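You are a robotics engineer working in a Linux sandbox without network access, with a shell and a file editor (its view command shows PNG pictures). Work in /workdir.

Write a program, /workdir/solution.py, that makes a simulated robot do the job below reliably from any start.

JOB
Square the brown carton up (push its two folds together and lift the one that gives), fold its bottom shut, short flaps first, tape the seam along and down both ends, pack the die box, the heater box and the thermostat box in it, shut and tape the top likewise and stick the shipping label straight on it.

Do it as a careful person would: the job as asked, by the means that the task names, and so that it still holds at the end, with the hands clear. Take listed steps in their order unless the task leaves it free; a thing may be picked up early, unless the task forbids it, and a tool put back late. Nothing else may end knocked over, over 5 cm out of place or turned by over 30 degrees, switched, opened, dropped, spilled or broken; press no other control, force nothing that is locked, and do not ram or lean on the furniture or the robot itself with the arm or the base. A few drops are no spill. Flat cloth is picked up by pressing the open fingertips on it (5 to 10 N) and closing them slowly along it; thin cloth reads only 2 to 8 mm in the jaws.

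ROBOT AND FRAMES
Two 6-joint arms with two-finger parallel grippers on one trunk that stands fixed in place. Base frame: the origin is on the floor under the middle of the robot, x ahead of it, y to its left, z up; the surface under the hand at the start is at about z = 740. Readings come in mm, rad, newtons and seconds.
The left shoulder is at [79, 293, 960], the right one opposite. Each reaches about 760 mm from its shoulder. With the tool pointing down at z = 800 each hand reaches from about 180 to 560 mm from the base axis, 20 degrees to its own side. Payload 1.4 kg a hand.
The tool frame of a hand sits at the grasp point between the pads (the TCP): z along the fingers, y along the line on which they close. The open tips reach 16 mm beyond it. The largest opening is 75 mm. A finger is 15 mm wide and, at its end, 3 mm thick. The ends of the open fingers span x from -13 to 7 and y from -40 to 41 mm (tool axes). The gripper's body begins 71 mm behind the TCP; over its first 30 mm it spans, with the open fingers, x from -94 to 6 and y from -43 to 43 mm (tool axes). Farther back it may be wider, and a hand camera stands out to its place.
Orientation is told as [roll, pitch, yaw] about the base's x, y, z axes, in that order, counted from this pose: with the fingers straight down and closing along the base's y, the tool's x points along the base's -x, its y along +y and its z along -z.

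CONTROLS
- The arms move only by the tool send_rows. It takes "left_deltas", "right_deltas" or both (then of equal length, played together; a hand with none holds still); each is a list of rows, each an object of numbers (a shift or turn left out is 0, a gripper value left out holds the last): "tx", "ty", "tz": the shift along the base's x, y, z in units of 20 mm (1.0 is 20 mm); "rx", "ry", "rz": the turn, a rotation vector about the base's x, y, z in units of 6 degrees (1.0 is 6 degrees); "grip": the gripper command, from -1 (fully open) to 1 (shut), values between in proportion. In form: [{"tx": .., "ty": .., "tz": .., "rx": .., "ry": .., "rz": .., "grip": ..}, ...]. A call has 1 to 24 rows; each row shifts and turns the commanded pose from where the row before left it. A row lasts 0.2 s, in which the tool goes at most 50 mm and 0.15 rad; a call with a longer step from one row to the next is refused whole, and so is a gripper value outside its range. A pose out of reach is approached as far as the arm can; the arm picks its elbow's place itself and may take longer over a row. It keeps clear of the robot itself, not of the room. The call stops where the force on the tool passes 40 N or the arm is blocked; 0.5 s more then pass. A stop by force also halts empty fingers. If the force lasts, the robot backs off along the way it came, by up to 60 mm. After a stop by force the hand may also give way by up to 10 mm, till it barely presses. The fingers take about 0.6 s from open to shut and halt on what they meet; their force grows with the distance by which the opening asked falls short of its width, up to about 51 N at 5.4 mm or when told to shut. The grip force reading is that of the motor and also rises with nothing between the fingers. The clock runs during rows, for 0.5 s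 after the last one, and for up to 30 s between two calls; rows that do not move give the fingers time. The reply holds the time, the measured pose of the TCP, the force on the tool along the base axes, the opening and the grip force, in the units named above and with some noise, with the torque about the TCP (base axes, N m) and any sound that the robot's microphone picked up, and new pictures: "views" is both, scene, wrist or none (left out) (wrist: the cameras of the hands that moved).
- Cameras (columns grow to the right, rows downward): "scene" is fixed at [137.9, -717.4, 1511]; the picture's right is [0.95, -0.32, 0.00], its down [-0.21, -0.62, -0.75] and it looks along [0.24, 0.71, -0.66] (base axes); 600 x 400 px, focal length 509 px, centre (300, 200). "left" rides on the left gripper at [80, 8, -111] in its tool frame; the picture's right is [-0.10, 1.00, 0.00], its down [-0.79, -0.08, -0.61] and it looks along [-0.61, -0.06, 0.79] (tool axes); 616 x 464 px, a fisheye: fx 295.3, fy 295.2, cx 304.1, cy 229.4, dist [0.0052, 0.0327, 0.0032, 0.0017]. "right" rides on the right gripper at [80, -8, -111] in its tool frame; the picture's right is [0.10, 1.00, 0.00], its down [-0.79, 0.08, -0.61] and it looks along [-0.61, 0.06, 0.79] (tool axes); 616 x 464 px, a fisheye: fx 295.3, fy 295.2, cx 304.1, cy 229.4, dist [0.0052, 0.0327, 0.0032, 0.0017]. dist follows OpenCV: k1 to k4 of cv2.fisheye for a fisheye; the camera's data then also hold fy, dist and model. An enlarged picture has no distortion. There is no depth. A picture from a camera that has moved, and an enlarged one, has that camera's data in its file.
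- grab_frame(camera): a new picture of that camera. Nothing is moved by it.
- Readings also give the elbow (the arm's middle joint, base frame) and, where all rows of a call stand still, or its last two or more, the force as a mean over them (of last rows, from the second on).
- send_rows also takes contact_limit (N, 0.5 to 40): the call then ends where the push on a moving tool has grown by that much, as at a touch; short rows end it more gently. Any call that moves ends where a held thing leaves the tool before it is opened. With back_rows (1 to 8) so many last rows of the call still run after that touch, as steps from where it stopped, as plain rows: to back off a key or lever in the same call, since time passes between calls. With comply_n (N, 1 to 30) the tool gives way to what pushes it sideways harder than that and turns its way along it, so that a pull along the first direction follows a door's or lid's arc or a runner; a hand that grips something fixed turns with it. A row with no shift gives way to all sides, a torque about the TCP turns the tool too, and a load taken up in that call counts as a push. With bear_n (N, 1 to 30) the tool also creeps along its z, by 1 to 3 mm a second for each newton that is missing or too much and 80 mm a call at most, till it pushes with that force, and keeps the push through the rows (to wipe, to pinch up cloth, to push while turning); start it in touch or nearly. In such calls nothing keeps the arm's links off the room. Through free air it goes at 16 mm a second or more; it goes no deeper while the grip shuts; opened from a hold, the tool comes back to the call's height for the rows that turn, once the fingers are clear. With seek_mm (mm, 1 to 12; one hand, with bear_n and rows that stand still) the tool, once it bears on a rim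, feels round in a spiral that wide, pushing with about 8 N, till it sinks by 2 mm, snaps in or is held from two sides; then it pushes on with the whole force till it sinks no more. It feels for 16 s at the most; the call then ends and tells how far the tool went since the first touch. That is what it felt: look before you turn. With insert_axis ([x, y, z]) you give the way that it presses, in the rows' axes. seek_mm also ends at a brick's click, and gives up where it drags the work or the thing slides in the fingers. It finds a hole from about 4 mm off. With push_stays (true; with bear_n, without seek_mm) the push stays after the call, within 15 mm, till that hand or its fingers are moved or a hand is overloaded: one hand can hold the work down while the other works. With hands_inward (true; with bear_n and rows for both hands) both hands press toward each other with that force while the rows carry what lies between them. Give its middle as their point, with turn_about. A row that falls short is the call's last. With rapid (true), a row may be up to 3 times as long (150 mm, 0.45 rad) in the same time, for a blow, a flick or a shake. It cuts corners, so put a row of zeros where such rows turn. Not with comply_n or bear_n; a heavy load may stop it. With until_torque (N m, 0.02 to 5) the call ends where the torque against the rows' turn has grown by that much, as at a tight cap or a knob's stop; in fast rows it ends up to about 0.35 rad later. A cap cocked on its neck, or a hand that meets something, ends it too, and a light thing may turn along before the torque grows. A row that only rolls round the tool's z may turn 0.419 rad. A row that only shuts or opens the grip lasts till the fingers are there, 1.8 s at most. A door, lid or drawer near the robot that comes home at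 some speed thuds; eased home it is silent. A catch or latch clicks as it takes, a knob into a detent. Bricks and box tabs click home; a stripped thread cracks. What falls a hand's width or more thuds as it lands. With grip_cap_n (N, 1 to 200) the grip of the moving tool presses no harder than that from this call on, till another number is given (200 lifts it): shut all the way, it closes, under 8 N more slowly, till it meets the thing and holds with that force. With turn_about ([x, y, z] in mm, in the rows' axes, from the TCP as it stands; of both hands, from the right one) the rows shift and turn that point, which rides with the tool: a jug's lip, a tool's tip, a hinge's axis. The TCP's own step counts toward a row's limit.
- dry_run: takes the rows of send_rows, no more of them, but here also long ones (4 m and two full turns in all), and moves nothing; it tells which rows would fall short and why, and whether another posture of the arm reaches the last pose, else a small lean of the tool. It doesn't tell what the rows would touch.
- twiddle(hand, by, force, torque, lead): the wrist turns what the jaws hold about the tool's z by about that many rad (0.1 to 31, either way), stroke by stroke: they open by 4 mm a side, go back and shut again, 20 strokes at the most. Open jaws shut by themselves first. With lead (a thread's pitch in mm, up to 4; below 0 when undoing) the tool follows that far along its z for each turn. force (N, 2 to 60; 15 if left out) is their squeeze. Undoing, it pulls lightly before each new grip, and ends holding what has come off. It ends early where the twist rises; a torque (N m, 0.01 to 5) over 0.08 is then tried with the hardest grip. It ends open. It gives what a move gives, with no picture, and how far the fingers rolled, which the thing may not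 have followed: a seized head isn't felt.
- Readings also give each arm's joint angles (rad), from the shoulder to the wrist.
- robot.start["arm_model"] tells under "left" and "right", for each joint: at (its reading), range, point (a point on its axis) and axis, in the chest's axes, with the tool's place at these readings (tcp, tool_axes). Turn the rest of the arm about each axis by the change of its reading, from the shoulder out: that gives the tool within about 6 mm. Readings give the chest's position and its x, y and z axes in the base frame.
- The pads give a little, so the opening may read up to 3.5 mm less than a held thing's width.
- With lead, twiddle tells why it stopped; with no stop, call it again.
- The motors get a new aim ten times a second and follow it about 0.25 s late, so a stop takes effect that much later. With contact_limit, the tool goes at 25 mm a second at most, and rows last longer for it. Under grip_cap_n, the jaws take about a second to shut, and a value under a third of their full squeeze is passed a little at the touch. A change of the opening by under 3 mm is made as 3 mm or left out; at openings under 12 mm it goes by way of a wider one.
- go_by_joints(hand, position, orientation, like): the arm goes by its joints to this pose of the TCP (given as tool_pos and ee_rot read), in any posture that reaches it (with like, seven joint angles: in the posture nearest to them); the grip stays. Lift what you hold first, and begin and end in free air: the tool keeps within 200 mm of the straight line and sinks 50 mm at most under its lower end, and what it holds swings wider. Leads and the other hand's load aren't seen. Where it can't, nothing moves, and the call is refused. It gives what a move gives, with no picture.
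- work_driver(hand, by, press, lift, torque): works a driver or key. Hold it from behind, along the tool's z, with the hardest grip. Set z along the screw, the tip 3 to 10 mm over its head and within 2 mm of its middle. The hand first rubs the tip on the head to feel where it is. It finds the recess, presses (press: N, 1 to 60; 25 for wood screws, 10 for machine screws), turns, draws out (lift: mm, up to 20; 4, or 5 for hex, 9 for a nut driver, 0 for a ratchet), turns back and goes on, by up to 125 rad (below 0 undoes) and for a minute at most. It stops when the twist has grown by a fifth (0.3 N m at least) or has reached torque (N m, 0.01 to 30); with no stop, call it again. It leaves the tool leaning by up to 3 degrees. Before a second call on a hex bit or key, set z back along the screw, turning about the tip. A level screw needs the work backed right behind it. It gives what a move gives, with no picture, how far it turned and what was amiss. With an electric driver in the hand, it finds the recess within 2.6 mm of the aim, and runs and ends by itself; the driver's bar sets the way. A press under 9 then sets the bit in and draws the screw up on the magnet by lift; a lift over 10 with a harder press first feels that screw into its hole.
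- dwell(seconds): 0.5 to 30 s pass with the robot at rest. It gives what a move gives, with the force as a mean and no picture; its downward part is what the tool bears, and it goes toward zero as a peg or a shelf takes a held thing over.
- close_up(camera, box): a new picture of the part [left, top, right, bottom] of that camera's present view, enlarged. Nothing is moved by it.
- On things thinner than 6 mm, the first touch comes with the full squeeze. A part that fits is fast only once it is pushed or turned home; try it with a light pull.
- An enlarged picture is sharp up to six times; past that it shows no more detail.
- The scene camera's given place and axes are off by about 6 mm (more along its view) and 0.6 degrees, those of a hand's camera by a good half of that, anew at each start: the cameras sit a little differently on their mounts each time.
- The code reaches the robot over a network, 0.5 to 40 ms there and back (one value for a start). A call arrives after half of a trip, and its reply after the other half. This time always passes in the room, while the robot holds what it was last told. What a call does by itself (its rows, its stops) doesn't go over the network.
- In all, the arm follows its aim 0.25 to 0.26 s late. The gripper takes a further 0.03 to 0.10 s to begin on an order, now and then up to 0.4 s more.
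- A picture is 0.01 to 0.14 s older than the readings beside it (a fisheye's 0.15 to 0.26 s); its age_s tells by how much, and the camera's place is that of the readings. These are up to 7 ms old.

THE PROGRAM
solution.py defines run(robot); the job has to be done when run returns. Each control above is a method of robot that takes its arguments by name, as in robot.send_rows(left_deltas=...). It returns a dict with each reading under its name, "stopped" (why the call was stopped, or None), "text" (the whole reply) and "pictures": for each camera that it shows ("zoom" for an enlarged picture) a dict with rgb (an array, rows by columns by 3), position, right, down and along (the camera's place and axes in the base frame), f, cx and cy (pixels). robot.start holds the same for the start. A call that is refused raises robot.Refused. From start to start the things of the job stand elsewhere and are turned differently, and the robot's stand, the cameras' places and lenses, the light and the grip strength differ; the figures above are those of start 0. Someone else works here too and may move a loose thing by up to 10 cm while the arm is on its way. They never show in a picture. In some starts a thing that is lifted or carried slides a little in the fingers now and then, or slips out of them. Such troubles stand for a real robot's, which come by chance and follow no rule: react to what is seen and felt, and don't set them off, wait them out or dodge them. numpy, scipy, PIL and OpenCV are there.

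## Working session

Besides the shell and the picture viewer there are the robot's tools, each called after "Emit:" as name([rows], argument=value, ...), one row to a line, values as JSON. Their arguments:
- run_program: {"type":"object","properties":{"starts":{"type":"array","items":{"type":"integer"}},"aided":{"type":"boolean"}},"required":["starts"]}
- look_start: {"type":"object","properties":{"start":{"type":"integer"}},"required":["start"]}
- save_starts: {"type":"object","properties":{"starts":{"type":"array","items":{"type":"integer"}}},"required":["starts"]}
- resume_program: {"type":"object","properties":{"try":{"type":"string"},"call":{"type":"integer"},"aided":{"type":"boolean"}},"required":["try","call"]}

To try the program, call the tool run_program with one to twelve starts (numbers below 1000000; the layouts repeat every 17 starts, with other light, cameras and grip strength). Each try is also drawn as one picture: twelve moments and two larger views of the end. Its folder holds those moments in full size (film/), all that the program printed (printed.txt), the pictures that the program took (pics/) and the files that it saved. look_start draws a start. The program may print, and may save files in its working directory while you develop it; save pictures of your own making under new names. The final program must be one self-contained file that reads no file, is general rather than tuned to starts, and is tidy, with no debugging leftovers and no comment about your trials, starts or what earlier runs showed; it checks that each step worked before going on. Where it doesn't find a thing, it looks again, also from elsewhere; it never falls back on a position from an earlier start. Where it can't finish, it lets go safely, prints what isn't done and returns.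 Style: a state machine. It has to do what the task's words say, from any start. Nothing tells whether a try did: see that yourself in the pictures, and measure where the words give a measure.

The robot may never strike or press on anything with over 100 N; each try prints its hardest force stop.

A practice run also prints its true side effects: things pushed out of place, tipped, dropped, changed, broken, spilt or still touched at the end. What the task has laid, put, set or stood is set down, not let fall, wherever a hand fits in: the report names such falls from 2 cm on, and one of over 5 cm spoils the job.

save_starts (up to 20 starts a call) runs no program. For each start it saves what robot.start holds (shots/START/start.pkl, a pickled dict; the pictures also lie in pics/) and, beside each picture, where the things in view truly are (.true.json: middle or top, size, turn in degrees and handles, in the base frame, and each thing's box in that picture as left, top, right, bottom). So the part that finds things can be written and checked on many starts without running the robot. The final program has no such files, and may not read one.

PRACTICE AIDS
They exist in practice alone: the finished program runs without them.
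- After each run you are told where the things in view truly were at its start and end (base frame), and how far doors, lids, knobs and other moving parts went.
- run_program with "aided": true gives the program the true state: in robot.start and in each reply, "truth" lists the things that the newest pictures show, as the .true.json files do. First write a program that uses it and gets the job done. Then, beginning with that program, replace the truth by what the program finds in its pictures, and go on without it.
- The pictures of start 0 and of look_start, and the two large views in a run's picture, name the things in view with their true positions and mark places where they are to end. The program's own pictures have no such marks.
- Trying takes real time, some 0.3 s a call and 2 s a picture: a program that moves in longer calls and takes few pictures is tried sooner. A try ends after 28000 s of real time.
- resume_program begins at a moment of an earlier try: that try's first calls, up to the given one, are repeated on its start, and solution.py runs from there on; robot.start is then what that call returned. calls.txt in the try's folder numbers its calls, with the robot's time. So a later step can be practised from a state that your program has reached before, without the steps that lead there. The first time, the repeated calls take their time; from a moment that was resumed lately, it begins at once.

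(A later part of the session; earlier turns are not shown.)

```bash
cd /workdir && cat src/h_job.py
```

```text
# ---------------------------------------------------------------- the job

def tilted(degrees):
    """Tool axes with x along x and the fingers down, but pointing along x by so much."""
    return frame(V(sind(degrees), 0, -cosd(degrees)), x=EX)


def box_grips(box):
    length, width, height = 2*box.form[0].half
    grips = []
    for turn in (0, 180) + (90, 270)*int(length < 70):
        across = length if turn % 180 else width
        for tilt, roll, shift, extra in grid((15, 0, -18, -35, -50), (0, -10, 10, -20, 20), (0, -25, 25)[:1 + 2*(length > 70)], (24, 14)):
            grips.append(Grip(rz(turn) @ V(shift, 0, height - 4), rz(turn) @ rot(EX, roll) @ tilted(tilt), across, min(75, across + extra),
                              14, 0.5*abs(roll) + 0.05*abs(tilt) + 0.1*abs(shift) + 0.5*(24 - min(extra, 75 - across))))
    return grips


def packing_grips(box):
    length, width, height = 2*box.form[0].half
    return [Grip(rz(turn) @ V(14*(length > 70), 0, height - 4), rz(turn) @ tilted(23), width, width + extra, 14, 0.5*(24 - extra))
            for turn in (0, 180) for extra in (23, 14)]


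HANDLE = V(-62, -19, 25)
TURNING_GRIPS = [Grip(HANDLE, rot(EY, -pitch) @ DOWN, 20, 52, 200, 0.1*pitch) for pitch in (5, 20, 35)]
TAPING_GRIP = Grip(HANDLE, tilted(33), 20, 52, 200)
ROLLER = V(141, -50, 29)
SHORT_FOLD = ((-2, 58, 0, 2), (20, 55, 20, 4), (41, 43, 45, 4), (52, 22, 70, 4), (53, 2, 90, 4), (52, -11, 90, 4))
LONG_FOLD = ((-4, 58, 0, 2), (8, 58, 15, 5), (20, 56, 25, 6), (41, 43, 45, 6), (52, 22, 70, 6), (53, 4, 90, 6), (53, 2, 90, 9))
LANES = {'die box': (1, 37, -24, 0), 'heater box': (1, 35, 36, 9), 'thermostat box': (-1, 62, -20, 0)}


class Job(Hands):
    """The state machine. Each state looks, acts, checks what came of it and names the next state."""

    TRIES = 7

    def __init__(self, rig):
        super().__init__(rig)
        self.visits, self.troubled = collections.Counter(), False
        self.folded = self.taped = 0

    def step(self, state):
        if self.troubled:
            self.recover()
        return getattr(self, state)()

    def run(self, state='survey'):
        while state != 'done':
            stage = state, self.carton.form.lower_shut, self.folded, self.taped, len(self.packed)
            self.tries = self.visits[stage] = self.visits[stage] + 1
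            if self.tries > self.TRIES:
                return
            try:
                state = self.step(state)
            except Trouble as why:
                print(f"{state.replace('_', ' ')}: {why}")
                state, self.troubled = why.remedy or state, True

    def recover(self):
        """Frees the hands, so that a state can begin anew."""
        self.back_off()
        for h, (name, _) in list(self.held.items()):
            self.put(h, self.things[name].x)
        self.troubled = False

    def survey(self):
        self.sight.survey()
        self.measure_table()
        return 'ready_gun'

    def measure_table(self):
        """The table reaches at least as far as what stands on it; the room's wall may be right beside that."""
        feet = np.vstack([self.things[name].corners() for name in (*BOXES, 'label feeder')] + [self.carton.place - 70*EX])
        self.feet, self.left_end = feet, max(340, feet[:, 1].max())
        self.space.room_parts.append(Block((500, self.left_end + 290, 1000), (2000, 400, 2000)))
        self.gun_home = self.things['tape gun'].x.copy()

    def front(self, y):
        """From where on there is table for certain."""
        return np.minimum(330, (self.feet[:, 0] + 0.12*np.abs(self.feet[:, 1] - np.asarray(y)[..., None])).min(-1))

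    def best_grip(self, h, name, grips, *states):
        rate = np.min([self.rate_grips(h, name, grips, x) for x in states], 0)
        worth = np.minimum(rate, 15) - [grip.cost for grip in grips] - 100*(rate < 3)
        return grips[np.argmax(worth)], worth.max()

    def gun_stand(self):
        """Where the gun lies so that the hand can take it from the front, out of the carton's way."""
        gun, roll, options = self.things['tape gun'], GUN[1].centre*FLAT, []
        start = on_table(self.gun_home) + rz(self.gun_home[2]) @ roll
        for dx, dy, yaw in grid((0, -30, 30, -60), (0, -35, -70), (45, 58, 70, 82)):
            x = V(*(start + V(dx, dy, 0) - rz(yaw) @ roll)[:2], yaw)
            balls = gun.balls()
            room = (self.space.distance(on_table(x) + balls[:, :3] @ rz(yaw).T, ['tape gun']) - balls[:, 3]).min()
            reach = min(self.rate_grips(RIGHT, 'tape gun', [TAPING_GRIP], x)[0],
                        self.best_grip(RIGHT, 'tape gun', TURNING_GRIPS, gun.x, x)[1] + 8)
            cost = 0.03*abs(dx) - 0.03*dy + 0.1*max(0, start[1] + dy + 470) + 0.2*max(0, self.front(x[1]) + 40 - start[0] - dx)
            options.append((min(room, 25) + min(reach, 18) - cost, x))
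        return max(options, key=lambda option: option[0])[1]

    def move_gun(self, x):
        gun = self.things['tape gun']
        self.take(RIGHT, 'tape gun', self.best_grip(RIGHT, 'tape gun', TURNING_GRIPS, gun.x, x)[0])
        grip = self.held[RIGHT][1]
        self.rig.move(right=[grip.goal(gun.x + s*(x - gun.x), up=25) for s in (0.5, 1)], speed=100, turn=30)
        self.put(RIGHT, x)

    def ready_gun(self):
        self.sight.locate('tape gun')
        self.stand = self.gun_stand()
        self.move_gun(self.stand)
        return 'make_room'

    def squaring_room(self, x):
        """Points that the carton and the fingers pass while it is squared up."""
        wall = [(-170 - d, v, d + 5) for d in range(0, 101, 20) for v in np.linspace(-121, 121, 9)]
        fingers = [(u, v, z) for u, z in ((-200, 15), (-235, 50), (-265, 80), (205, 15), (235, 55)) for v in (-20, 0, 25, 50)]
        return np.vstack([on_table(x) + np.array(wall + fingers) @ rz(x[2]).T, self.sweep([x], [0])])

    def working_room(self, place):
        """Points that the standing carton passes as it is turned."""
        return on_table(place) + np.array([r*toward(a) + z*EZ for r in (50, 100, 135) for a in range(0, 360, 12) for z in (20, 75)])

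    def choose_places(self):
        """Where the carton is squared up, and where it then stands."""
        fixed, yaw = ['carton', *BOXES], self.carton.x[2]
        front = float(self.front(-120))

        def worth(points):
            near = np.minimum(self.space.distance(points, ['carton']), 15)
            return 2*min(self.space.distance(points, fixed).min(), 20) + 0.3*np.mean(np.sort(near)[:10]).clip(-20)
        self.bench = max(grid((370, 385, 400, 415), range(-170, -99, 15)),
                         key=lambda p: worth(self.working_room(p)) - 0.1*abs(p[1] + 125) - 0.15*abs(p[0] - max(385, front + 90)))
        self.packing_place = max(((self.rig.arm[LEFT].base + 490*toward(a))[:2] for a in np.arange(-54, -46, 1.5)),
                                 key=lambda p: worth(self.working_room(p)) - 0.15*abs(p[0] - max(370, front + 70)))
        self.flat_place = max(grid(range(340, 441, 20), range(-230, -39, 15), yaw + wrap(V(-90, -98, -82) - yaw)),
                              key=lambda x: worth(self.squaring_room(x)) - 0.4*abs(wrap(x[2] + 90))
                              - 0.04*abs(x[1] + 130) - 0.1*abs(x[0] - 385) - 0.3*max(0, front + 60 - x[0]))
        states, sides, _ = self.way_for_carton(self.flat_place, BOXES)
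        self.keep_free = np.vstack([self.sweep(states, sides), self.squaring_room(self.flat_place),
                                    self.working_room(self.bench), self.working_room(self.packing_place)])

    def spots_for(self, name):
        """Free places for a box, from which it can be packed; the handiest first."""
        box = self.things[name]
        xs = grid(range(220, 541, 20), np.arange(60, self.left_end, 20), range(0, 180, 15))
        R, part = turns(xs[:, 2]), box.form[0]
        places = np.column_stack([xs[:, :2], np.full(len(xs), TABLE)])
        rim = places[:, None] + (part.centre + grid(np.linspace(-1, 1, 6), (-1, 0, 1), (0,))*part.half) @ np.swapaxes(R, 1, 2)
        room = self.space.distance(rim, [name]).min(1)
        keep = (room > 18) & (rim[..., 1].max(1) < self.left_end) & (rim[..., 0].min(1) > self.front(xs[:, 1]) - 10)
        xs, R, places, room = xs[keep], R[keep], places[keep], room[keep]
        aside = part.distance((self.keep_free - places[:, None]) @ R).min(1)
        reach = np.max([np.min([self.space.rate(LEFT, places + R @ (grip.at - back*grip.R[:, 2]), R @ grip.R, TCP, gap=grip.opening,
                                                without=[name]) for back in (0, 70)], 0) for grip in packing_grips(box)[::2]], 0)
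        worth = np.minimum(reach, 15) + 0.4*np.minimum(room, 50) + np.minimum(aside, 25) - 0.02*np.linalg.norm(places - box.place, axis=1)
        return [xs[k] for k in np.argsort(-worth) if reach[k] > 5 and aside[k] > 10]

    def move_box(self, name):
        """Sets a box down at a better place; tells whether there is one that the hand gets it to."""
        box = self.things[name]
        grips = box_grips(box)
        grips = [grip for grip, rate in zip(grips, self.rate_grips(LEFT, name, grips, box.x)) if rate > 3]
        for spot in self.spots_for(name)[:40*bool(grips)]:
            grip, worth, x = max(((*self.best_grip(LEFT, name, grips, box.x, x), x) for x in (spot, spot - V(0, 0, 180))),
                                 key=lambda option: option[1])
            if worth > -50:
                self.take(LEFT, name, grip)
                self.put(LEFT, x)
                return True
        return False

    def make_room(self):
        """Moves the boxes that lie where the carton has to go."""
        self.choose_places()
        room = {name: self.things[name].blocks()[0].distance(self.keep_free).min() for name in BOXES}
        for name in sorted(BOXES, key=room.get):
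            if room[name] < 8:
                self.sight.locate(name)
                if self.move_box(name):
                    return 'make_room'
        return 'square_up'

    def square_up(self):
        """Pushes the two folds together, lifts the right one, and bends the walls well past square so that they stay."""
        self.shift_carton(self.flat_place, V(12, 8, 5))
        rig, carton = self.rig, self.carton
        u, v, _ = carton.axes.T
        upright = rz(carton.x[2] + 90) @ DOWN

        def slanted(degrees):
            return rot(v, degrees) @ upright

        def tips(height, **how):
            return {LEFT: Goal(carton.place - 182*u + height*EZ, slanted(-28), 0, **how),
                    RIGHT: Goal(carton.place + 186*u + height*EZ, slanted(25), 0, **how)}
        self.space.approach(**tips(70))
        self.sight.recheck('carton', *HANDS)
        rig.move(**tips(22), settle=2)
        rig.move(**tips(-7, push=TOUCH), speed=60)
        level = rig.where(RIGHT)[2] + 0.32*rig.force(RIGHT)[2] + (8, 6.5, 9.5, 5.5)[(self.tries - 1) % 4]
        anchor, down = rig.where(LEFT), -7*EZ

        def fold(far):
            return anchor*FLAT + far*u + level*EZ
        rig.move(left=Goal(anchor, push=down), right=Goal(fold(366)), speed=40, settle=0.8)
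        rig.move(right=Goal(fold(328), push=TOUCH), speed=25)
        anchor, start = rig.where(LEFT), rig.where(RIGHT)
        expect(abs((start - anchor) @ u - 343) < 7, "the folds aren't between the fingers")
        rig.move(left=[Goal(push=force*u + down) for force in (3, 6, 9, 12)],
                 right=[Goal(start, push=-force*u) for force in (6, 8, 12, 16)], speed=50)
        hinge = start - 140*(cosd(2)*u + sind(2)*EZ)

        def arc(angle, radius=140):
            return hinge + radius*(cosd(angle)*u + sind(angle)*EZ)
        for steps in ((8, 16), (15, 16), (25, 12)), ((40, 4), (55, 2)), ((70, 2), (85, 2), (100, 2)):
            for angle, force in steps:
                line = unit(arc(angle) - anchor)
                rig.move(left=Goal(R=slanted(-max(28, angle - 60)), push=max(0, force - 4)*line + down),
                         right=Goal(arc(angle), slanted(25 + 0.3*min(angle, 40)), push=-force*line), speed=60)
            expect(norm(rig.where(RIGHT) - arc(angle)) < 14, "the carton doesn't open")
        corner = rig.where(RIGHT) + 3*EZ - 3*u

        def over(at, slant, beyond=20):
            return Goal(at + rot(v, slant - 17) @ (2*u - beyond*EZ), slanted(slant) @ rot(EY, 0.6*slant - 12), push=TOUCH)
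        carton.x[:4] = *(anchor + 103*u)[:2], carton.x[2], 90
        rig.move(right=[over(corner, 20, 8), over(corner, 0, 14), over(corner - 4*EZ, -25)], speed=40)
        hinge = corner - 144*EZ
        rig.move(left=[Goal(anchor + 12*(EZ - u), push=TOUCH), Goal(anchor + 110*EZ - 90*u), Goal(anchor + 170*EZ - 200*u, slanted(-28))], speed=100)
        rig.move(right=[over(arc(angle), -25) for angle in (105, 120, 132, 141)], speed=60)
        rig.call('dwell', seconds=20)
        rig.move(right=[over(arc(angle, 144), -25) for angle in (135, 120, 105, 90, 75)], speed=60)
        rig.move(right=Goal(hinge + 70*u + 185*EZ))
        carton.x[3], carton.doubt[3:] = 85, (12, 3, 3, 3, 3)
        return 'stand_up'

    def stand_up(self):
        """Stands the lying carton on its far end."""
        carton = self.carton
        self.sight.locate('carton')
        if carton.form.lying:
            self.roll_carton(38 if carton.form.lower_shut else 33, 33, self.bench, carton.form._replace(lying=False))
            self.sight.locate('carton')
            expect(not carton.form.lying, "the carton doesn't stand")
        carton.forms, carton.doubt[3] = [], 4
        self.folded = self.taped = 0
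        return 'pack' if carton.form.lower_shut else 'fold_short_flap'

    def fold_short_flap(self):
        self.turn_carton(-90)
        self.fold(self.folded, SHORT_FOLD, 55)
        self.folded += 1
        return 'fold_short_flap' if self.folded < 2 else 'crease_short_flaps'

    def crease_short_flaps(self):
        """Holds both well past flat for a while. Then they stay down, and the long flaps don't catch on their edges."""
        rig, carton = self.rig, self.carton
        self.turn_carton(-90)
        creases = {LEFT if inward[1] < 0 else RIGHT: (crease, inward) for crease, inward in map(carton.crease, (0, 1))}
        axes = {h: rz(heading(inward)) @ self.lean(h, (16, 22), [(crease + 47*inward + z*EZ, heading(inward)) for z in (70, -45)], twists=(0,))
                for h, (crease, inward) in creases.items()}

        def both(*steps, **how):
            rig.move(**{h: [Goal(crease + d*inward + z*EZ, axes[h], 0, force and -force*EZ) for d, z, force in steps]
                        for h, (crease, inward) in creases.items()}, **how)
        self.space.approach(**{h: Goal(crease + 30*inward + 90*EZ, axes[h], 0) for h, (crease, inward) in creases.items()})
        self.sight.recheck('carton', *HANDS)
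        both((30, 60, None), settle=3)
        carton.forms = [carton.form, carton.form.folded(85, 0, 1)]
        both((40, 38, 2), (52, 22, 4), (52, 5, 4), (51, -15, 4), (48, -30, 4), (45, -45, 4), speed=70)
        rig.call('dwell', seconds=25)
        both((52, -10, 3), (52, 20, 1), speed=70)
        both((30, 90, None))
        carton.form, carton.forms = carton.forms[1], []
        return 'fold_long_flap'

    def fold_long_flap(self):
        self.turn_carton(-45)
        self.carton.x[2] = wrap(self.carton.x[2] + 45, 180) - 45
        self.fold(self.folded, LONG_FOLD, 48, 'crease_short_flaps')
        self.folded += 1
        return 'fold_long_flap' if self.folded < 4 else 'tape_end'

    def tape_end(self):
        """Tapes up the far end and along the seam till past its middle; the left hand holds the flaps down at first."""
        rig, carton = self.rig, self.carton
        yaw = -45 - 180*self.taped
        self.shift_carton(V(*self.bench, yaw))
        self.sight.locate('tape gun')
        self.take(RIGHT, 'tape gun', TAPING_GRIP)

        def roller(far, up, push=None):
            along, grip = -toward(carton.x[2] + 180*self.taped), self.held[RIGHT][1]
            ahead, back = -cosd(15)*EZ - sind(15)*along, sind(15)*EZ - cosd(15)*along
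            return Goal(carton.top + far*along + up*EZ, np.column_stack([ahead, back, cross(ahead, back)]) @ grip.R,
                        push=None if push is None else push[0]*along - push[1]*EZ, point=grip.R.T @ (ROLLER - grip.at))

        def holder(up, push=None):
            along = -toward(carton.x[2] + 180*self.taped)
            return Goal(carton.top + 55*along + up*EZ, frame(-sind(35)*along - cosd(35)*EZ, y=cross(along, EZ)), 70,
                        None if push is None else -push[0]*along - push[1]*EZ)
        self.space.approach(left=holder(75), right=roller(-150, 55))
        self.sight.recheck('carton', LEFT, 'scene', tolerance=25)
        self.check_grip(RIGHT, TAPE, LEFT)
        along, point = -toward(carton.x[2] + 180*self.taped), roller(0, 0).point
        rig.move(left=holder(50), right=roller(-140, -65), settle=2, speed=100)
        for steps in ((30, 1), (18, 4)), ((9, 6), (2, 8)):
            rig.move(left=[holder(up, (0, force)) for up, force in steps], speed=50)
            rig.steer(LEFT, [EZ])
        top = 2 - self.press(LEFT, -EZ, 13)
        expect(abs(top) < 14, "the long flaps don't go down")
        carton.forms, rig.heard = [carton.form, carton.form._replace(flaps=Form.SHUT)], ''
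        rig.move(right=roller(-118, -65, (1, 0)), speed=40)
        wall = -118 + self.press(RIGHT, along, 5, point)
        expect(abs(wall + 116) < 16, "the roller doesn't meet the carton's end")
        for up in (-45, -22, -3):
            rig.move(left=holder(top, (3, 13)), right=roller(wall, up, (5, -1)), speed=30)
            rig.steer(RIGHT, [along], point, 0.3)
            expect(up < -22 or 'rip' in rig.heard, "the tape doesn't take")
        rig.move(left=holder(top, (0, 13)), right=[roller(wall, 6, (3, -1)), roller(wall, 18, (0, 0)), roller(wall + 20, 20)], speed=40, settle=4)
        rig.move(right=[roller(wall + 22, 12, (0, 1)), roller(wall + 22, 10, (0, 9))], speed=30)
        for far in (-65, -35, -5, 30):
            rig.steer(RIGHT, [EZ], point, 0.3)
            rig.move(right=roller(far, 10, (0, 8)), speed=35)
            expect(norm(rig.lag(RIGHT, point)) < 18, "the roller doesn't run along the seam")
            if far == -65:
                rig.move(left=[holder(12, (0, 0)), Goal(holder(25).at + 70*along), Goal(holder(60).at + 130*along)], speed=120)
        rig.move(right=[roller(30, 12, (0, 0)), roller(25, 40), roller(-40, 110)], speed=100)
        self.put(RIGHT, self.things['tape gun'].x)
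        return 'check_tape'

    def check_tape(self):
        carton = self.carton
        self.stand_aside(*HANDS)
        view, out = self.sight.locate('carton'), toward(carton.x[2] + 180*self.taped)
        seam = [carton.top + far*out + side*cross(EZ, out) for far in range(-5, 96, 5) for side in (-12, 12)]
        expect(self.sight.shows(view, 'orange', np.array(seam)) > 0.9, "the tape isn't on the seam", 'tape_end')
        self.taped += 1
        carton.form, carton.forms = carton.forms[1], []
        return 'tape_end' if self.taped < 2 else 'stick_label' if carton.form.lower_shut else 'tip_over'

    def tip_over(self):
        """Lays the carton on its side, with the taped bottom away from the robot."""
        carton = self.carton
        self.sight.locate('carton')
        if not carton.form.lying:
            self.turn_carton(-90)
            self.roll_carton(45, 100, self.bench, Form(True, True, Form.OPEN))
            self.sight.locate('carton')
            expect(carton.form.lying, "the carton doesn't lie down")
        carton.forms = []
        return 'stand_up'

    def lane(self, name):
        """Where a box goes in the carton, as a function of the way along, aside and up, and of the hand's lean: its origin and axes."""
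        along = toward(wrap(self.carton.x[2] - 45, 180) + 45)
        outward, along = cross(along, EZ), LANES[name][0]*along
        return lambda a, w, up, lean: (self.carton.place + a*along + w*outward + (8 + up)*EZ, rot(cross(outward, EZ), lean) @ rz(heading(along)))

    def pack(self):
        """Packs the next box: the long ones side by side at one end, the small one at the other."""
        rig, carton = self.rig, self.carton
        name = next(name for name in LANES if name not in self.packed)
        box = self.things[name]
        self.turn_carton(-137, self.packing_place)
        self.stand_aside(RIGHT)
        self.sight.locate(name, free=[LEFT])
        grip, worth = self.best_grip(LEFT, name, packing_grips(box), box.x)
        if worth < -50:
            expect(self.move_box(name), f'no way to take the {name}')
            return 'pack'
        self.take(LEFT, name, grip)
        _, a, w, lean = LANES[name]

        def goal(*where, **how):
            origin, axes = self.lane(name)(*where)
            axes = axes @ rz(180*(grip.R[0, 0] < 0))
            return Goal(origin + axes @ grip.at, axes @ grip.R, point=TCP, **how)
        grip, near = self.held[LEFT][1], a - 10
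        high = next((k for k in range(10, 40, 5) if self.space.rate(LEFT, goal(near, 0, 182, k).at, goal(near, 0, 182, k).R, TCP) > 10), 40)
        way = [(near, 0, 182, high), (near, 0.3*w, 70, max(lean, 6)), (a, w, 52, lean)]
        self.space.approach(left=goal(*way[0]))
        self.sight.recheck('carton', LEFT, 'scene', tolerance=25)
        self.feel_grip(LEFT)
        rig.move(left=goal(*way[0]), settle=3)
        rig.move(left=[goal(*where) for where in way[1:]], speed=100, settle=3)
        expect(self.lower(LEFT, [goal(a, w, up, lean, push=TOUCH) for up in (28, 16, 6)]) < 17, f"the {name} doesn't go down")
        self.let_go(LEFT, grip.width + 10)
        self.packed.append(name)
        rig.move(left=[goal(*where) for where in way[::-1]], speed=120)
        return 'pack' if len(self.packed) < len(LANES) else 'fold_short_flap'

    def stick_label(self):
        """Peels the label off by its free end, lays it on from the other end, and presses it on."""
        rig, carton, feeder = self.rig, self.carton, self.things['label feeder']
        self.turn_carton(-90)
        self.stand_aside(RIGHT)
        self.sight.locate('label feeder', free=[LEFT])

        def jaws(along, pitch, side):
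            return frame(cosd(pitch)*along - sind(pitch)*EZ, x=side*cross(EZ, along))

        def pinch(back, up=0, **how):
            return Goal(feeder.place - (47 + back)*feeder.axes[:, 1] + (75 + up)*EZ, jaws(feeder.axes[:, 1], pitch, side), **how)

        def laying(slope, back=0, up=0, **how):
            along = toward(wrap(carton.x[2] + 90, 180) - 90)
            middle = carton.top + 26*cross(along, EZ)
            return Goal(middle + (57 - back)*along - 101*(cosd(slope)*along - sind(slope)*EZ) + up*EZ, jaws(along, 32, side), **how)
        options = []
        for pitch, side in grid((30, 25, 20, 36, 42, 48), (1, -1)):
            goals = pinch(0), pinch(45), pinch(0, 130), laying(46, 0, 35), laying(8), laying(8, 90, 50)
            rate = min(self.space.rate(LEFT, goal.at, goal.R, gap=26, touching=['carton', 'label feeder']) for goal in goals)
            options.append((min(rate, 15) - 0.3*abs(pitch - 30), pitch, side))
        _, pitch, side = max(options)
        self.space.approach(left=pinch(45, gap=26))
        self.sight.recheck('label feeder', LEFT, 'scene', tolerance=25)
        rig.move(left=pinch(30), settle=2)
        rig.move(left=pinch(0), speed=50, settle=2)
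        rig.move(left=Goal(gap=0, push=TOUCH), hold=4, cap=200)
        rig.move(left=[pinch(0, up) for up in (75, 130)], speed=50)
        tcp, R = rig.pose(LEFT)
        rig.arm[LEFT].held = np.array([(x, -y, z, 16) for x in (-24, 24) for z, y in ((45, 0), (80, 0), (110, 0), (80, 20), (110, 30), (80, -20), (110, -30))], float)
        self.space.approach(left=laying(46, 0, 35))
        rig.arm[LEFT].held = np.zeros((0, 4))
        self.sight.recheck('carton', 'scene', LEFT, tolerance=25)
        rig.move(left=laying(46, 0, 20), settle=2)
        rig.move(left=[laying(slope) for slope in (44, 35, 25, 15, 10)], speed=40)
        along = toward(wrap(carton.x[2] + 90, 180) - 90)
        middle = carton.top + 26*cross(along, EZ)
        axes = rz(heading(-along)) @ self.lean(RIGHT, (24, 32), [(middle + far*along + up*EZ, heading(-along)) for far in (36, -38) for up in (0, 60)])

        def dab(far):
            rig.move(right=Goal(middle + far*along + 20*EZ, axes, 0))
            rig.move(right=[Goal(middle + far*along, push=-force*EZ) for force in (1, 8)], speed=40, hold=2)
        self.space.approach(right=Goal(middle + 36*along + 60*EZ, axes, 0))
        dab(36)
        rig.move(left=Goal(gap=22, push=TOUCH), hold=3)
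        rig.move(left=[laying(8, back, push=TOUCH) for back in (4, 50)], speed=25)
        rig.move(left=laying(8, 110, 70), speed=100)
        for far in (36, 0, -40):
            if far < 36:
                dab(far)
            rig.move(right=Goal(middle + far*along + 20*EZ), speed=80)
        return 'return_gun'

    def return_gun(self):
        gun = self.things['tape gun']
        self.stand_aside(LEFT)
        self.sight.locate('tape gun')
        if norm(gun.x[:2] - self.gun_home[:2]) > 15 or abs(wrap(gun.x[2] - self.gun_home[2])) > 8:
            self.move_gun(V(*self.gun_home[:2], gun.x[2] + wrap(self.gun_home[2] - gun.x[2])))
            return 'return_gun'
        self.stand_aside(*HANDS)
        return 'done'
```

```bash
cd /workdir && cat src/g_skill.py
```

```text
# ---------------------------------------------------------------- the hands' skills

class Grip:
    """How a thing is held: the TCP and the tool's axes in the thing's own axes, the width between the jaws, and its drawbacks."""

    def __init__(self, at, R, width, opening, squeeze, cost=0.0):
        self.at, self.R, self.width, self.opening, self.squeeze, self.cost = at, R, width, opening, squeeze, cost

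    def goal(self, x, up=0.0, back=0.0, **how):
        R = rz(x[2]) @ self.R
        return Goal(on_table(x) + rz(x[2]) @ self.at + up*EZ - back*R[:, 2], R, point=TCP, **how)


class Hands:
    """What the hands can do."""
    SIDES = {LEFT: 0, RIGHT: 180}
    CLAMP_RANGE = -138, -42

    def __init__(self, rig):
        self.rig, self.space = rig, Space(rig)
        self.sight = Sight(rig, self.space)
        self.things, self.carton = self.sight.things, self.sight.things['carton']
        self.held, self.packed = {}, []

    def stand_aside(self, *hands):
        self.space.make_way(self.sight.wide.eye, self.carton.corners(), hands, 270)

    def lean(self, h, slants, spots, later=(), twists=(0, -25, 25)):
        """Axes in which shut fingers best reach these spots (a place and the heading of the push), as for a push along x.

        At the later spots the carton has come along."""
        options = grid(slants, range(-30, 55, 10), twists, (1, -1))
        R = np.array([frame(V(tand(slant), side*tand(pitch), -1), y=-side*EX) @ rz(twist) for slant, pitch, twist, side in options])
        rate = np.min([self.space.rate(h, at, rz(a) @ R, gap=0, tips=False, **{how: ['carton']})
                       for how, places in (('touching', spots), ('without', later)) for at, a in places], 0)
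        best = np.argmax(np.minimum(rate, 22) - np.abs(options[:, :3] - V(slants[0], 10, 0)) @ V(0.15, 0.05, 0.08))
        expect(rate[best] > -5, f'no room for the {h} hand')
        return R[best]

    def press(self, h, normal, force, point=TIP):
        """Presses on a face that is about where the hand is meant to be; returns how much farther on it is."""
        start = self.rig.wanted(h, point)[0]
        for _ in range(4):
            self.rig.move(**{h: Goal(push=force*normal, point=point)})
            at = self.rig.wanted(h, point)[0]
            beyond = (self.rig.where(h, point) - at) @ normal
            self.rig.move(**{h: Goal(at + beyond*normal, push=force*normal, point=point)}, speed=60)
            if abs(beyond) < 3:
                break
        return (self.rig.where(h, point) - start) @ normal

    def clamp(self, path, half, hover, squeeze=6):
        """Takes the carton between the shut fingers of both hands and carries it along a path of middles and headings."""
        rig, flat = self.rig, self.carton.flat
        (first, a), (last, b) = path[0], path[-1]
        stops = [(first, a), (first + hover*EZ, a), *path[1:], (last + hover*EZ, b)]
        R, offset = {}, dict.fromkeys(HANDS, np.zeros(3))
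        for h, side in self.SIDES.items():
            spots = [(middle - (half + 8)*toward(c + side), c + side) for middle, c in stops]
            R[h] = self.lean(h, (10, 18) if flat else (32, 40, 48, 22), spots[:2], spots[2:])

        def goals(middle, c, out, force=None, lift=0):
            return {h: Goal(middle + offset[h] - (half + out)*toward(c + side), rz(c + side) @ R[h], 0,
                            None if force is None else force*toward(c + side) + lift*EZ) for h, side in self.SIDES.items()}

        def go(*steps, **how):
            rig.move(**{h: [goals(*step)[h] for step in steps] for h in HANDS}, **how)

        def check(c):
            span = (rig.where(RIGHT) - rig.where(LEFT)) @ toward(c)
            expect(-17 < span - 2*half < 15, "the carton isn't between the fingers")
        wide = 12 if flat else 20
        self.space.approach(**goals(first + hover*EZ, a, wide + 6))
        self.sight.recheck('carton', *HANDS)
        go((first + 25*flat*EZ, a, wide), settle=3)
        if flat:
            go((first - 6*EZ, a, wide, 0), speed=60)
            offset = {h: (rig.where(h) - first)*EZ for h in HANDS}
        go((first, a, wide, 0), (first, a, -4, 0), (first, a, 0, squeeze/2), (first, a, 0, squeeze), speed=40)
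        check(a)
        for k in range(1, len(path), 3):
            for h in HANDS:
                rig.steer(h, [toward(path[k - 1][1]), EZ][:1 + flat])
            go(*[(middle, c, 0, squeeze, 0.7*len(self.packed)) for middle, c in path[k:k + 3]], speed=70, turn=30)
            check(path[k:k + 3][-1][1])
        go((last, b, 0, 0), (last + 3*EZ, b, wide, 0), speed=60)
        go((last + hover*EZ, b, wide + 6))

    def quarter_turns(self, yaw, turn):
        """Splits a turn of the carton into clampings: for each the side that is taken (0 to 3) and the share of the turn done."""
        steps, done = [], 0.0
        while not steps or abs(turn - done) > 2:
            headings = wrap(yaw + done + 90*np.arange(4) + 90) - 90
            gains = np.clip(headings + turn - done, *self.CLAMP_RANGE) - headings
            usable = (headings >= self.CLAMP_RANGE[0] - 3) & (headings <= self.CLAMP_RANGE[1] + 3)
            side = int(np.argmin(np.abs(turn - done - gains) + 1000*~usable + 3*(np.arange(4) % 2)))
            done += gains[side]
            steps.append((side, min(1.0, done/turn) if abs(turn) > 2 else 1.0))
        return steps[:-1] + [(steps[-1][0], 1.0)]

    def sweep(self, states, sides):
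        """Points that the carton covers in these states, with room for the fingers on these sides."""
        a, b = self.carton.reach()
        sheet = grid(np.linspace(-a, a, int(a/15)), np.linspace(-b, b, int(b/15)), [15] if self.carton.flat else [25, 75])
        fingers = grid((-1, 1), (-15, 0, 15), (45,)) if self.carton.flat else np.zeros((0, 3))
        return np.vstack([on_table(x) + np.vstack([sheet, fingers*V((a, b)[side % 2] + 35, 1, 1) @ rz(90*side).T]) @ rz(x[2]).T
                          for x, side in zip(states, sides)])

    def way_for_carton(self, target, loose=()):
        """The clearest way to a place and heading: its states, the side that is clamped at each, and the least room on it."""
        start = self.carton.x[:3]
        steps = self.quarter_turns(start[2], target[2] - start[2])
        shares = np.concatenate([np.linspace(a, b, 6) for a, (_, b) in zip([0] + [share for _, share in steps], steps)])
        sides = np.repeat([side for side, _ in steps], 6)
        ways = []
        for bulge in grid((0, -25, 25, -50), (0, -25, 25, -50, 50), (0,)):
            states = start + shares[:, None]*(target - start) + np.sin(math.pi*shares)[:, None]*bulge
            room = np.array([self.space.distance(self.sweep([x], [side]), ['carton', *loose]).min() for x, side in zip(states, sides)])
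            ways.append((np.minimum(room, 20).mean() + min(room[1:].min(), 15) - 0.04*norm(bulge), states, room[1:].min()))
            if ways[-1][0] >= 35:
                break
        _, states, room = max(ways, key=lambda way: way[0])
        return states, sides, room

    def shift_carton(self, target, slack=V(15, 15, 5)):
        """Slides the carton to a place and heading."""
        carton = self.carton
        for _ in range(7):
            self.sight.locate('carton')
            if (np.abs(carton.x[:3] - target) < slack).all():
                return
            states, sides, _ = self.way_for_carton(target)
            height = TABLE if carton.flat else carton.middle()[2] + 18
            path = [(V(x, y, height), wrap(yaw + 90*sides[0])) for x, y, yaw in states[:6]]
            lifted = [(middle + (10 if carton.flat else 4)*EZ, a) for middle, a in path]
            self.clamp([path[0], *lifted, path[-1]], carton.reach()[sides[0] % 2] + carton.flat, *((70, 4.5) if carton.flat else (90, 6)))
            carton.x[:3] = states[5]
        raise Trouble("the carton doesn't go where it should")

    def turn_carton(self, degrees, place=None):
        """Slides the standing carton to its place, with either end toward this heading."""
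        yaw = self.carton.x[2]
        self.shift_carton(V(*(self.bench if place is None else place), yaw + wrap(degrees - yaw, 180)))

    def roll_carton(self, before, height, place, form):
        """Rolls the carton a quarter turn away from the robot, into another form, and sets it down at a place.

        It is lifted by a point on its ends, so far before its middle and at this height, and swings round by its own weight."""
        carton = self.carton
        carton.x[2] = a = wrap(carton.x[2] + 90, 180) - 90
        ahead, lying = toward(a + 90), carton.form.lying
        at = carton.place - before*ahead + height*EZ + lying*(height - 72)/tand(carton.x[3])*toward(a)
        beyond = before + (74 if not lying else 52 if carton.form.lower_shut else 121)
        end = on_table(place) + (height - (74 if lying else 121))*ahead + (beyond - 1)*EZ
        top = end*FLAT + (TABLE + math.hypot(beyond, height) + 18)*EZ - 10*ahead
        path = [(at + s*(top - at), a) for s in np.linspace(0, 1, 4)] + [(top + s*(end - top) + lift*EZ, a) for s, lift in ((0.5, 0), (1, 0), (1, -1))]
        carton.forms = [carton.form, form]
        try:
            self.clamp(path, 104, 100, 5)
            carton.x[:2], carton.form = place, form
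        finally:
            carton.x[3], carton.doubt[3] = 90 if form.lower_shut else carton.x[3], 3 if form.lower_shut else 12
            self.space.things['carton'] = unknown = Thing([Block((0, 0, 88), (220, 300, 176))])
            unknown.x = V(*(carton.x[:2] + place)/2, a)

    def fold(self, flap, path, rest, remedy=None):
        """One hand pushes a flap in about its crease, while the other keeps the carton from sliding; it springs back to rest.

        The path gives the fingertips' way inward and upward from the crease, and the slope and strength of their push."""
        rig, carton = self.rig, self.carton
        crease, inward = carton.crease(flap)
        h, a = (LEFT if inward[1] < 0 else RIGHT), heading(inward)
        across = (carton.LONG, carton.SHORT)[flap > 1] + carton.CARD

        def spot(d, z):
            return crease + d*inward + z*EZ
        before, carton.form = carton.form, carton.form.folded(120, flap)
        try:
            pusher = rz(a) @ self.lean(h, (22, 30, 14), [(spot(*step[:2]), a) for step in [(-25, 90), *path]])
        finally:
            carton.form = before
        backstop = rz(a + 180) @ self.lean(OTHER[h], (25, 33, 17), [(spot(across + d, z), a + 180) for d, z in ((25, 90), (4, -16))])

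        def go(*steps, **how):
            rig.move(**{h: [Goal(spot(d, z), pusher, 0, push) for (d, z, push), _ in steps],
                        OTHER[h]: [Goal(spot(across + d, z), backstop, 0, push) for _, (d, z, push) in steps]}, **how)
        self.space.approach(**{h: Goal(spot(-25, 90), pusher, 0), OTHER[h]: Goal(spot(across + 25, 90), backstop, 0)})
        self.sight.recheck('carton', *HANDS)
        crease = carton.crease(flap)[0]
        go(((-22, 57, None), (20, -16, None)), settle=3)
        carton.forms = [before.folded(angle, flap) for angle in (0, rest)]
        steps = [((d, z, force*(cosd(slope)*inward - sind(slope)*EZ)), (4, -16, -0.7*force*cosd(slope)*inward)) for d, z, slope, force in path]
        go(((-12, 57, TOUCH), (4, -16, TOUCH)), *steps[:-3], speed=60)
        expect((rig.lag(OTHER[h]) - rig.lag(h)) @ inward < 17, "the flap doesn't give", remedy)
        go(*steps[-3:], speed=60, hold=10*(flap > 1))
        expect(norm(rig.lag(h)) < 20, "the flap doesn't go down", remedy)
        go(((50, 22, TOUCH), (10, -16, TOUCH)), ((35, 55, TOUCH), (25, -10, TOUCH)), speed=80)
        go(((25, 90, None), (25, 90, None)))
        carton.form, carton.forms = carton.forms[1], []

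    def rate_grips(self, h, name, grips, x):
        """How well a thing in this state can be taken with each grip."""
        at, R = (np.array([getattr(grip, part) for grip in grips]) for part in ('at', 'R'))
        at, R, gaps = on_table(x) + at @ rz(x[2]).T, rz(x[2]) @ R, np.array([grip.opening for grip in grips])
        rate = np.zeros(len(grips))
        for gap in set(gaps):
            k = gaps == gap
            rate[k] = np.min([self.space.rate(h, at[k] - back*R[k, :, 2], R[k], TCP, gap=gap, without=[name]) for back in (0, 35, 70)], 0)
        return rate

    def take(self, h, name, grip):
        """Grips a thing and lifts it."""
        rig, arm, thing = self.rig, self.rig.arm[h], self.things[name]
        self.space.approach(**{h: grip.goal(thing.x, back=70, gap=grip.opening)})
        self.sight.recheck(name, h)
        rig.move(**{h: grip.goal(thing.x, back=30)}, settle=2)
        rig.move(**{h: grip.goal(thing.x, push=TOUCH)}, speed=80)
        rig.move(**{h: Goal(gap=0, push=TOUCH)}, hold=7, cap=grip.squeeze)
        if abs(rig.gap(h) + 1 - grip.width) > 5:
            rig.move(**{h: Goal(gap=grip.opening, push=TOUCH)}, hold=3, cap=200)
            raise Trouble(f"the {name} isn't in the fingers")
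        off = grip.R.T @ (thing.axes.T @ (rig.where(h, TCP) - thing.place) - grip.at)
        grip = Grip(grip.at + grip.R @ (off*V(1, 0, 1)), grip.R, grip.width, grip.opening, grip.squeeze)
        balls = thing.balls()
        arm.held = np.column_stack([(balls[:, :3] - grip.at) @ grip.R, balls[:, 3]])
        arm.load = thing.weight, arm.held[:, :3].mean(0)
        self.held[h] = name, grip
        del self.space.things[name]
        rig.move(**{h: grip.goal(thing.x, up=25)}, speed=100)

    def feel_grip(self, h):
        name, grip = self.held[h]
        expect(self.rig.gap(h) > grip.width - 8, f'the {name} has slipped out of the fingers')
        return name, grip

    def check_grip(self, h, form, *cameras):
        """Looks how a held thing sits in the fingers by now."""
        name, grip = self.feel_grip(h)
        tcp, R = self.rig.pose(h)
        axes = R @ grip.R.T
        seen = self.sight.check_hold(h, form, tcp - axes @ grip.at, axes, (5, 1.5, 5, 0.7, 5, 0.7), *cameras)
        if seen is not None:
            origin, axes = seen
            self.held[h] = name, Grip(axes.T @ (tcp - origin), axes.T @ R, grip.width, grip.opening, grip.squeeze)

    def lower(self, h, goals):
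        """Takes what a hand holds down through these goals, till it bears on something; returns how far above the last it is."""
        rig = self.rig
        free = rig.force(h)[2]
        for goal in goals:
            rig.move(**{h: goal}, speed=50)
            if rig.lag(h, TCP)[2] > 5 or rig.force(h)[2] - free > 9:
                rig.move(**{h: Goal(rig.where(h, TCP), push=TOUCH, point=TCP)})
                break
        self.feel_grip(h)
        return (rig.where(h, TCP) - goals[-1].at)[2]

    def let_go(self, h, gap):
        name, _ = self.held.pop(h)
        arm = self.rig.arm[h]
        arm.held, arm.load = np.zeros((0, 4)), None
        self.rig.move(**{h: Goal(gap=gap, push=TOUCH)}, hold=3, cap=200)
        return name

    def put(self, h, x):
        """Sets what a hand holds down on the table."""
        name, grip = self.held[h]
        self.space.approach(**{h: grip.goal(x, up=28)})
        self.rig.move(**{h: grip.goal(x, up=20)}, settle=3)
        self.lower(h, [grip.goal(x, up=up, push=TOUCH) for up in (8, -2)])
        self.things[name].x, self.space.things[name] = x, self.things[name]
        self.let_go(h, grip.opening)
        self.rig.move(**{h: grip.goal(x, back=70)})

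    def back_off(self):
        """Takes both hands off whatever they touch; what they have lost is noted as lying about."""
        for h, (name, grip) in list(self.held.items()):
            if self.rig.gap(h) < grip.width - 8:
                self.space.things[self.let_go(h, grip.opening)] = self.things[name]
        goals = {}
        for h in HANDS:
            at, R = self.rig.where(h), self.rig.wanted(h)[1]
            away = unit((at - self.carton.place)*FLAT)
            ways = np.array([at + far*unit(way) for far in (100, 70, 35, 10) for way in (-R[:, 2], EZ - R[:, 2], EZ, EZ + away)])
            q, margin = self.rig.arm[h].solve(ways - R @ TIP, np.array([R]*len(ways)))
            worth = np.minimum(np.minimum(margin, self.space.room({h: q})), 15) - 0.7*np.arange(len(ways))
            goals[h] = [Goal(at, push=TOUCH), Goal(ways[np.argmax(worth)])]
        self.rig.move(**goals, speed=100)
        self.rig.realign()
```

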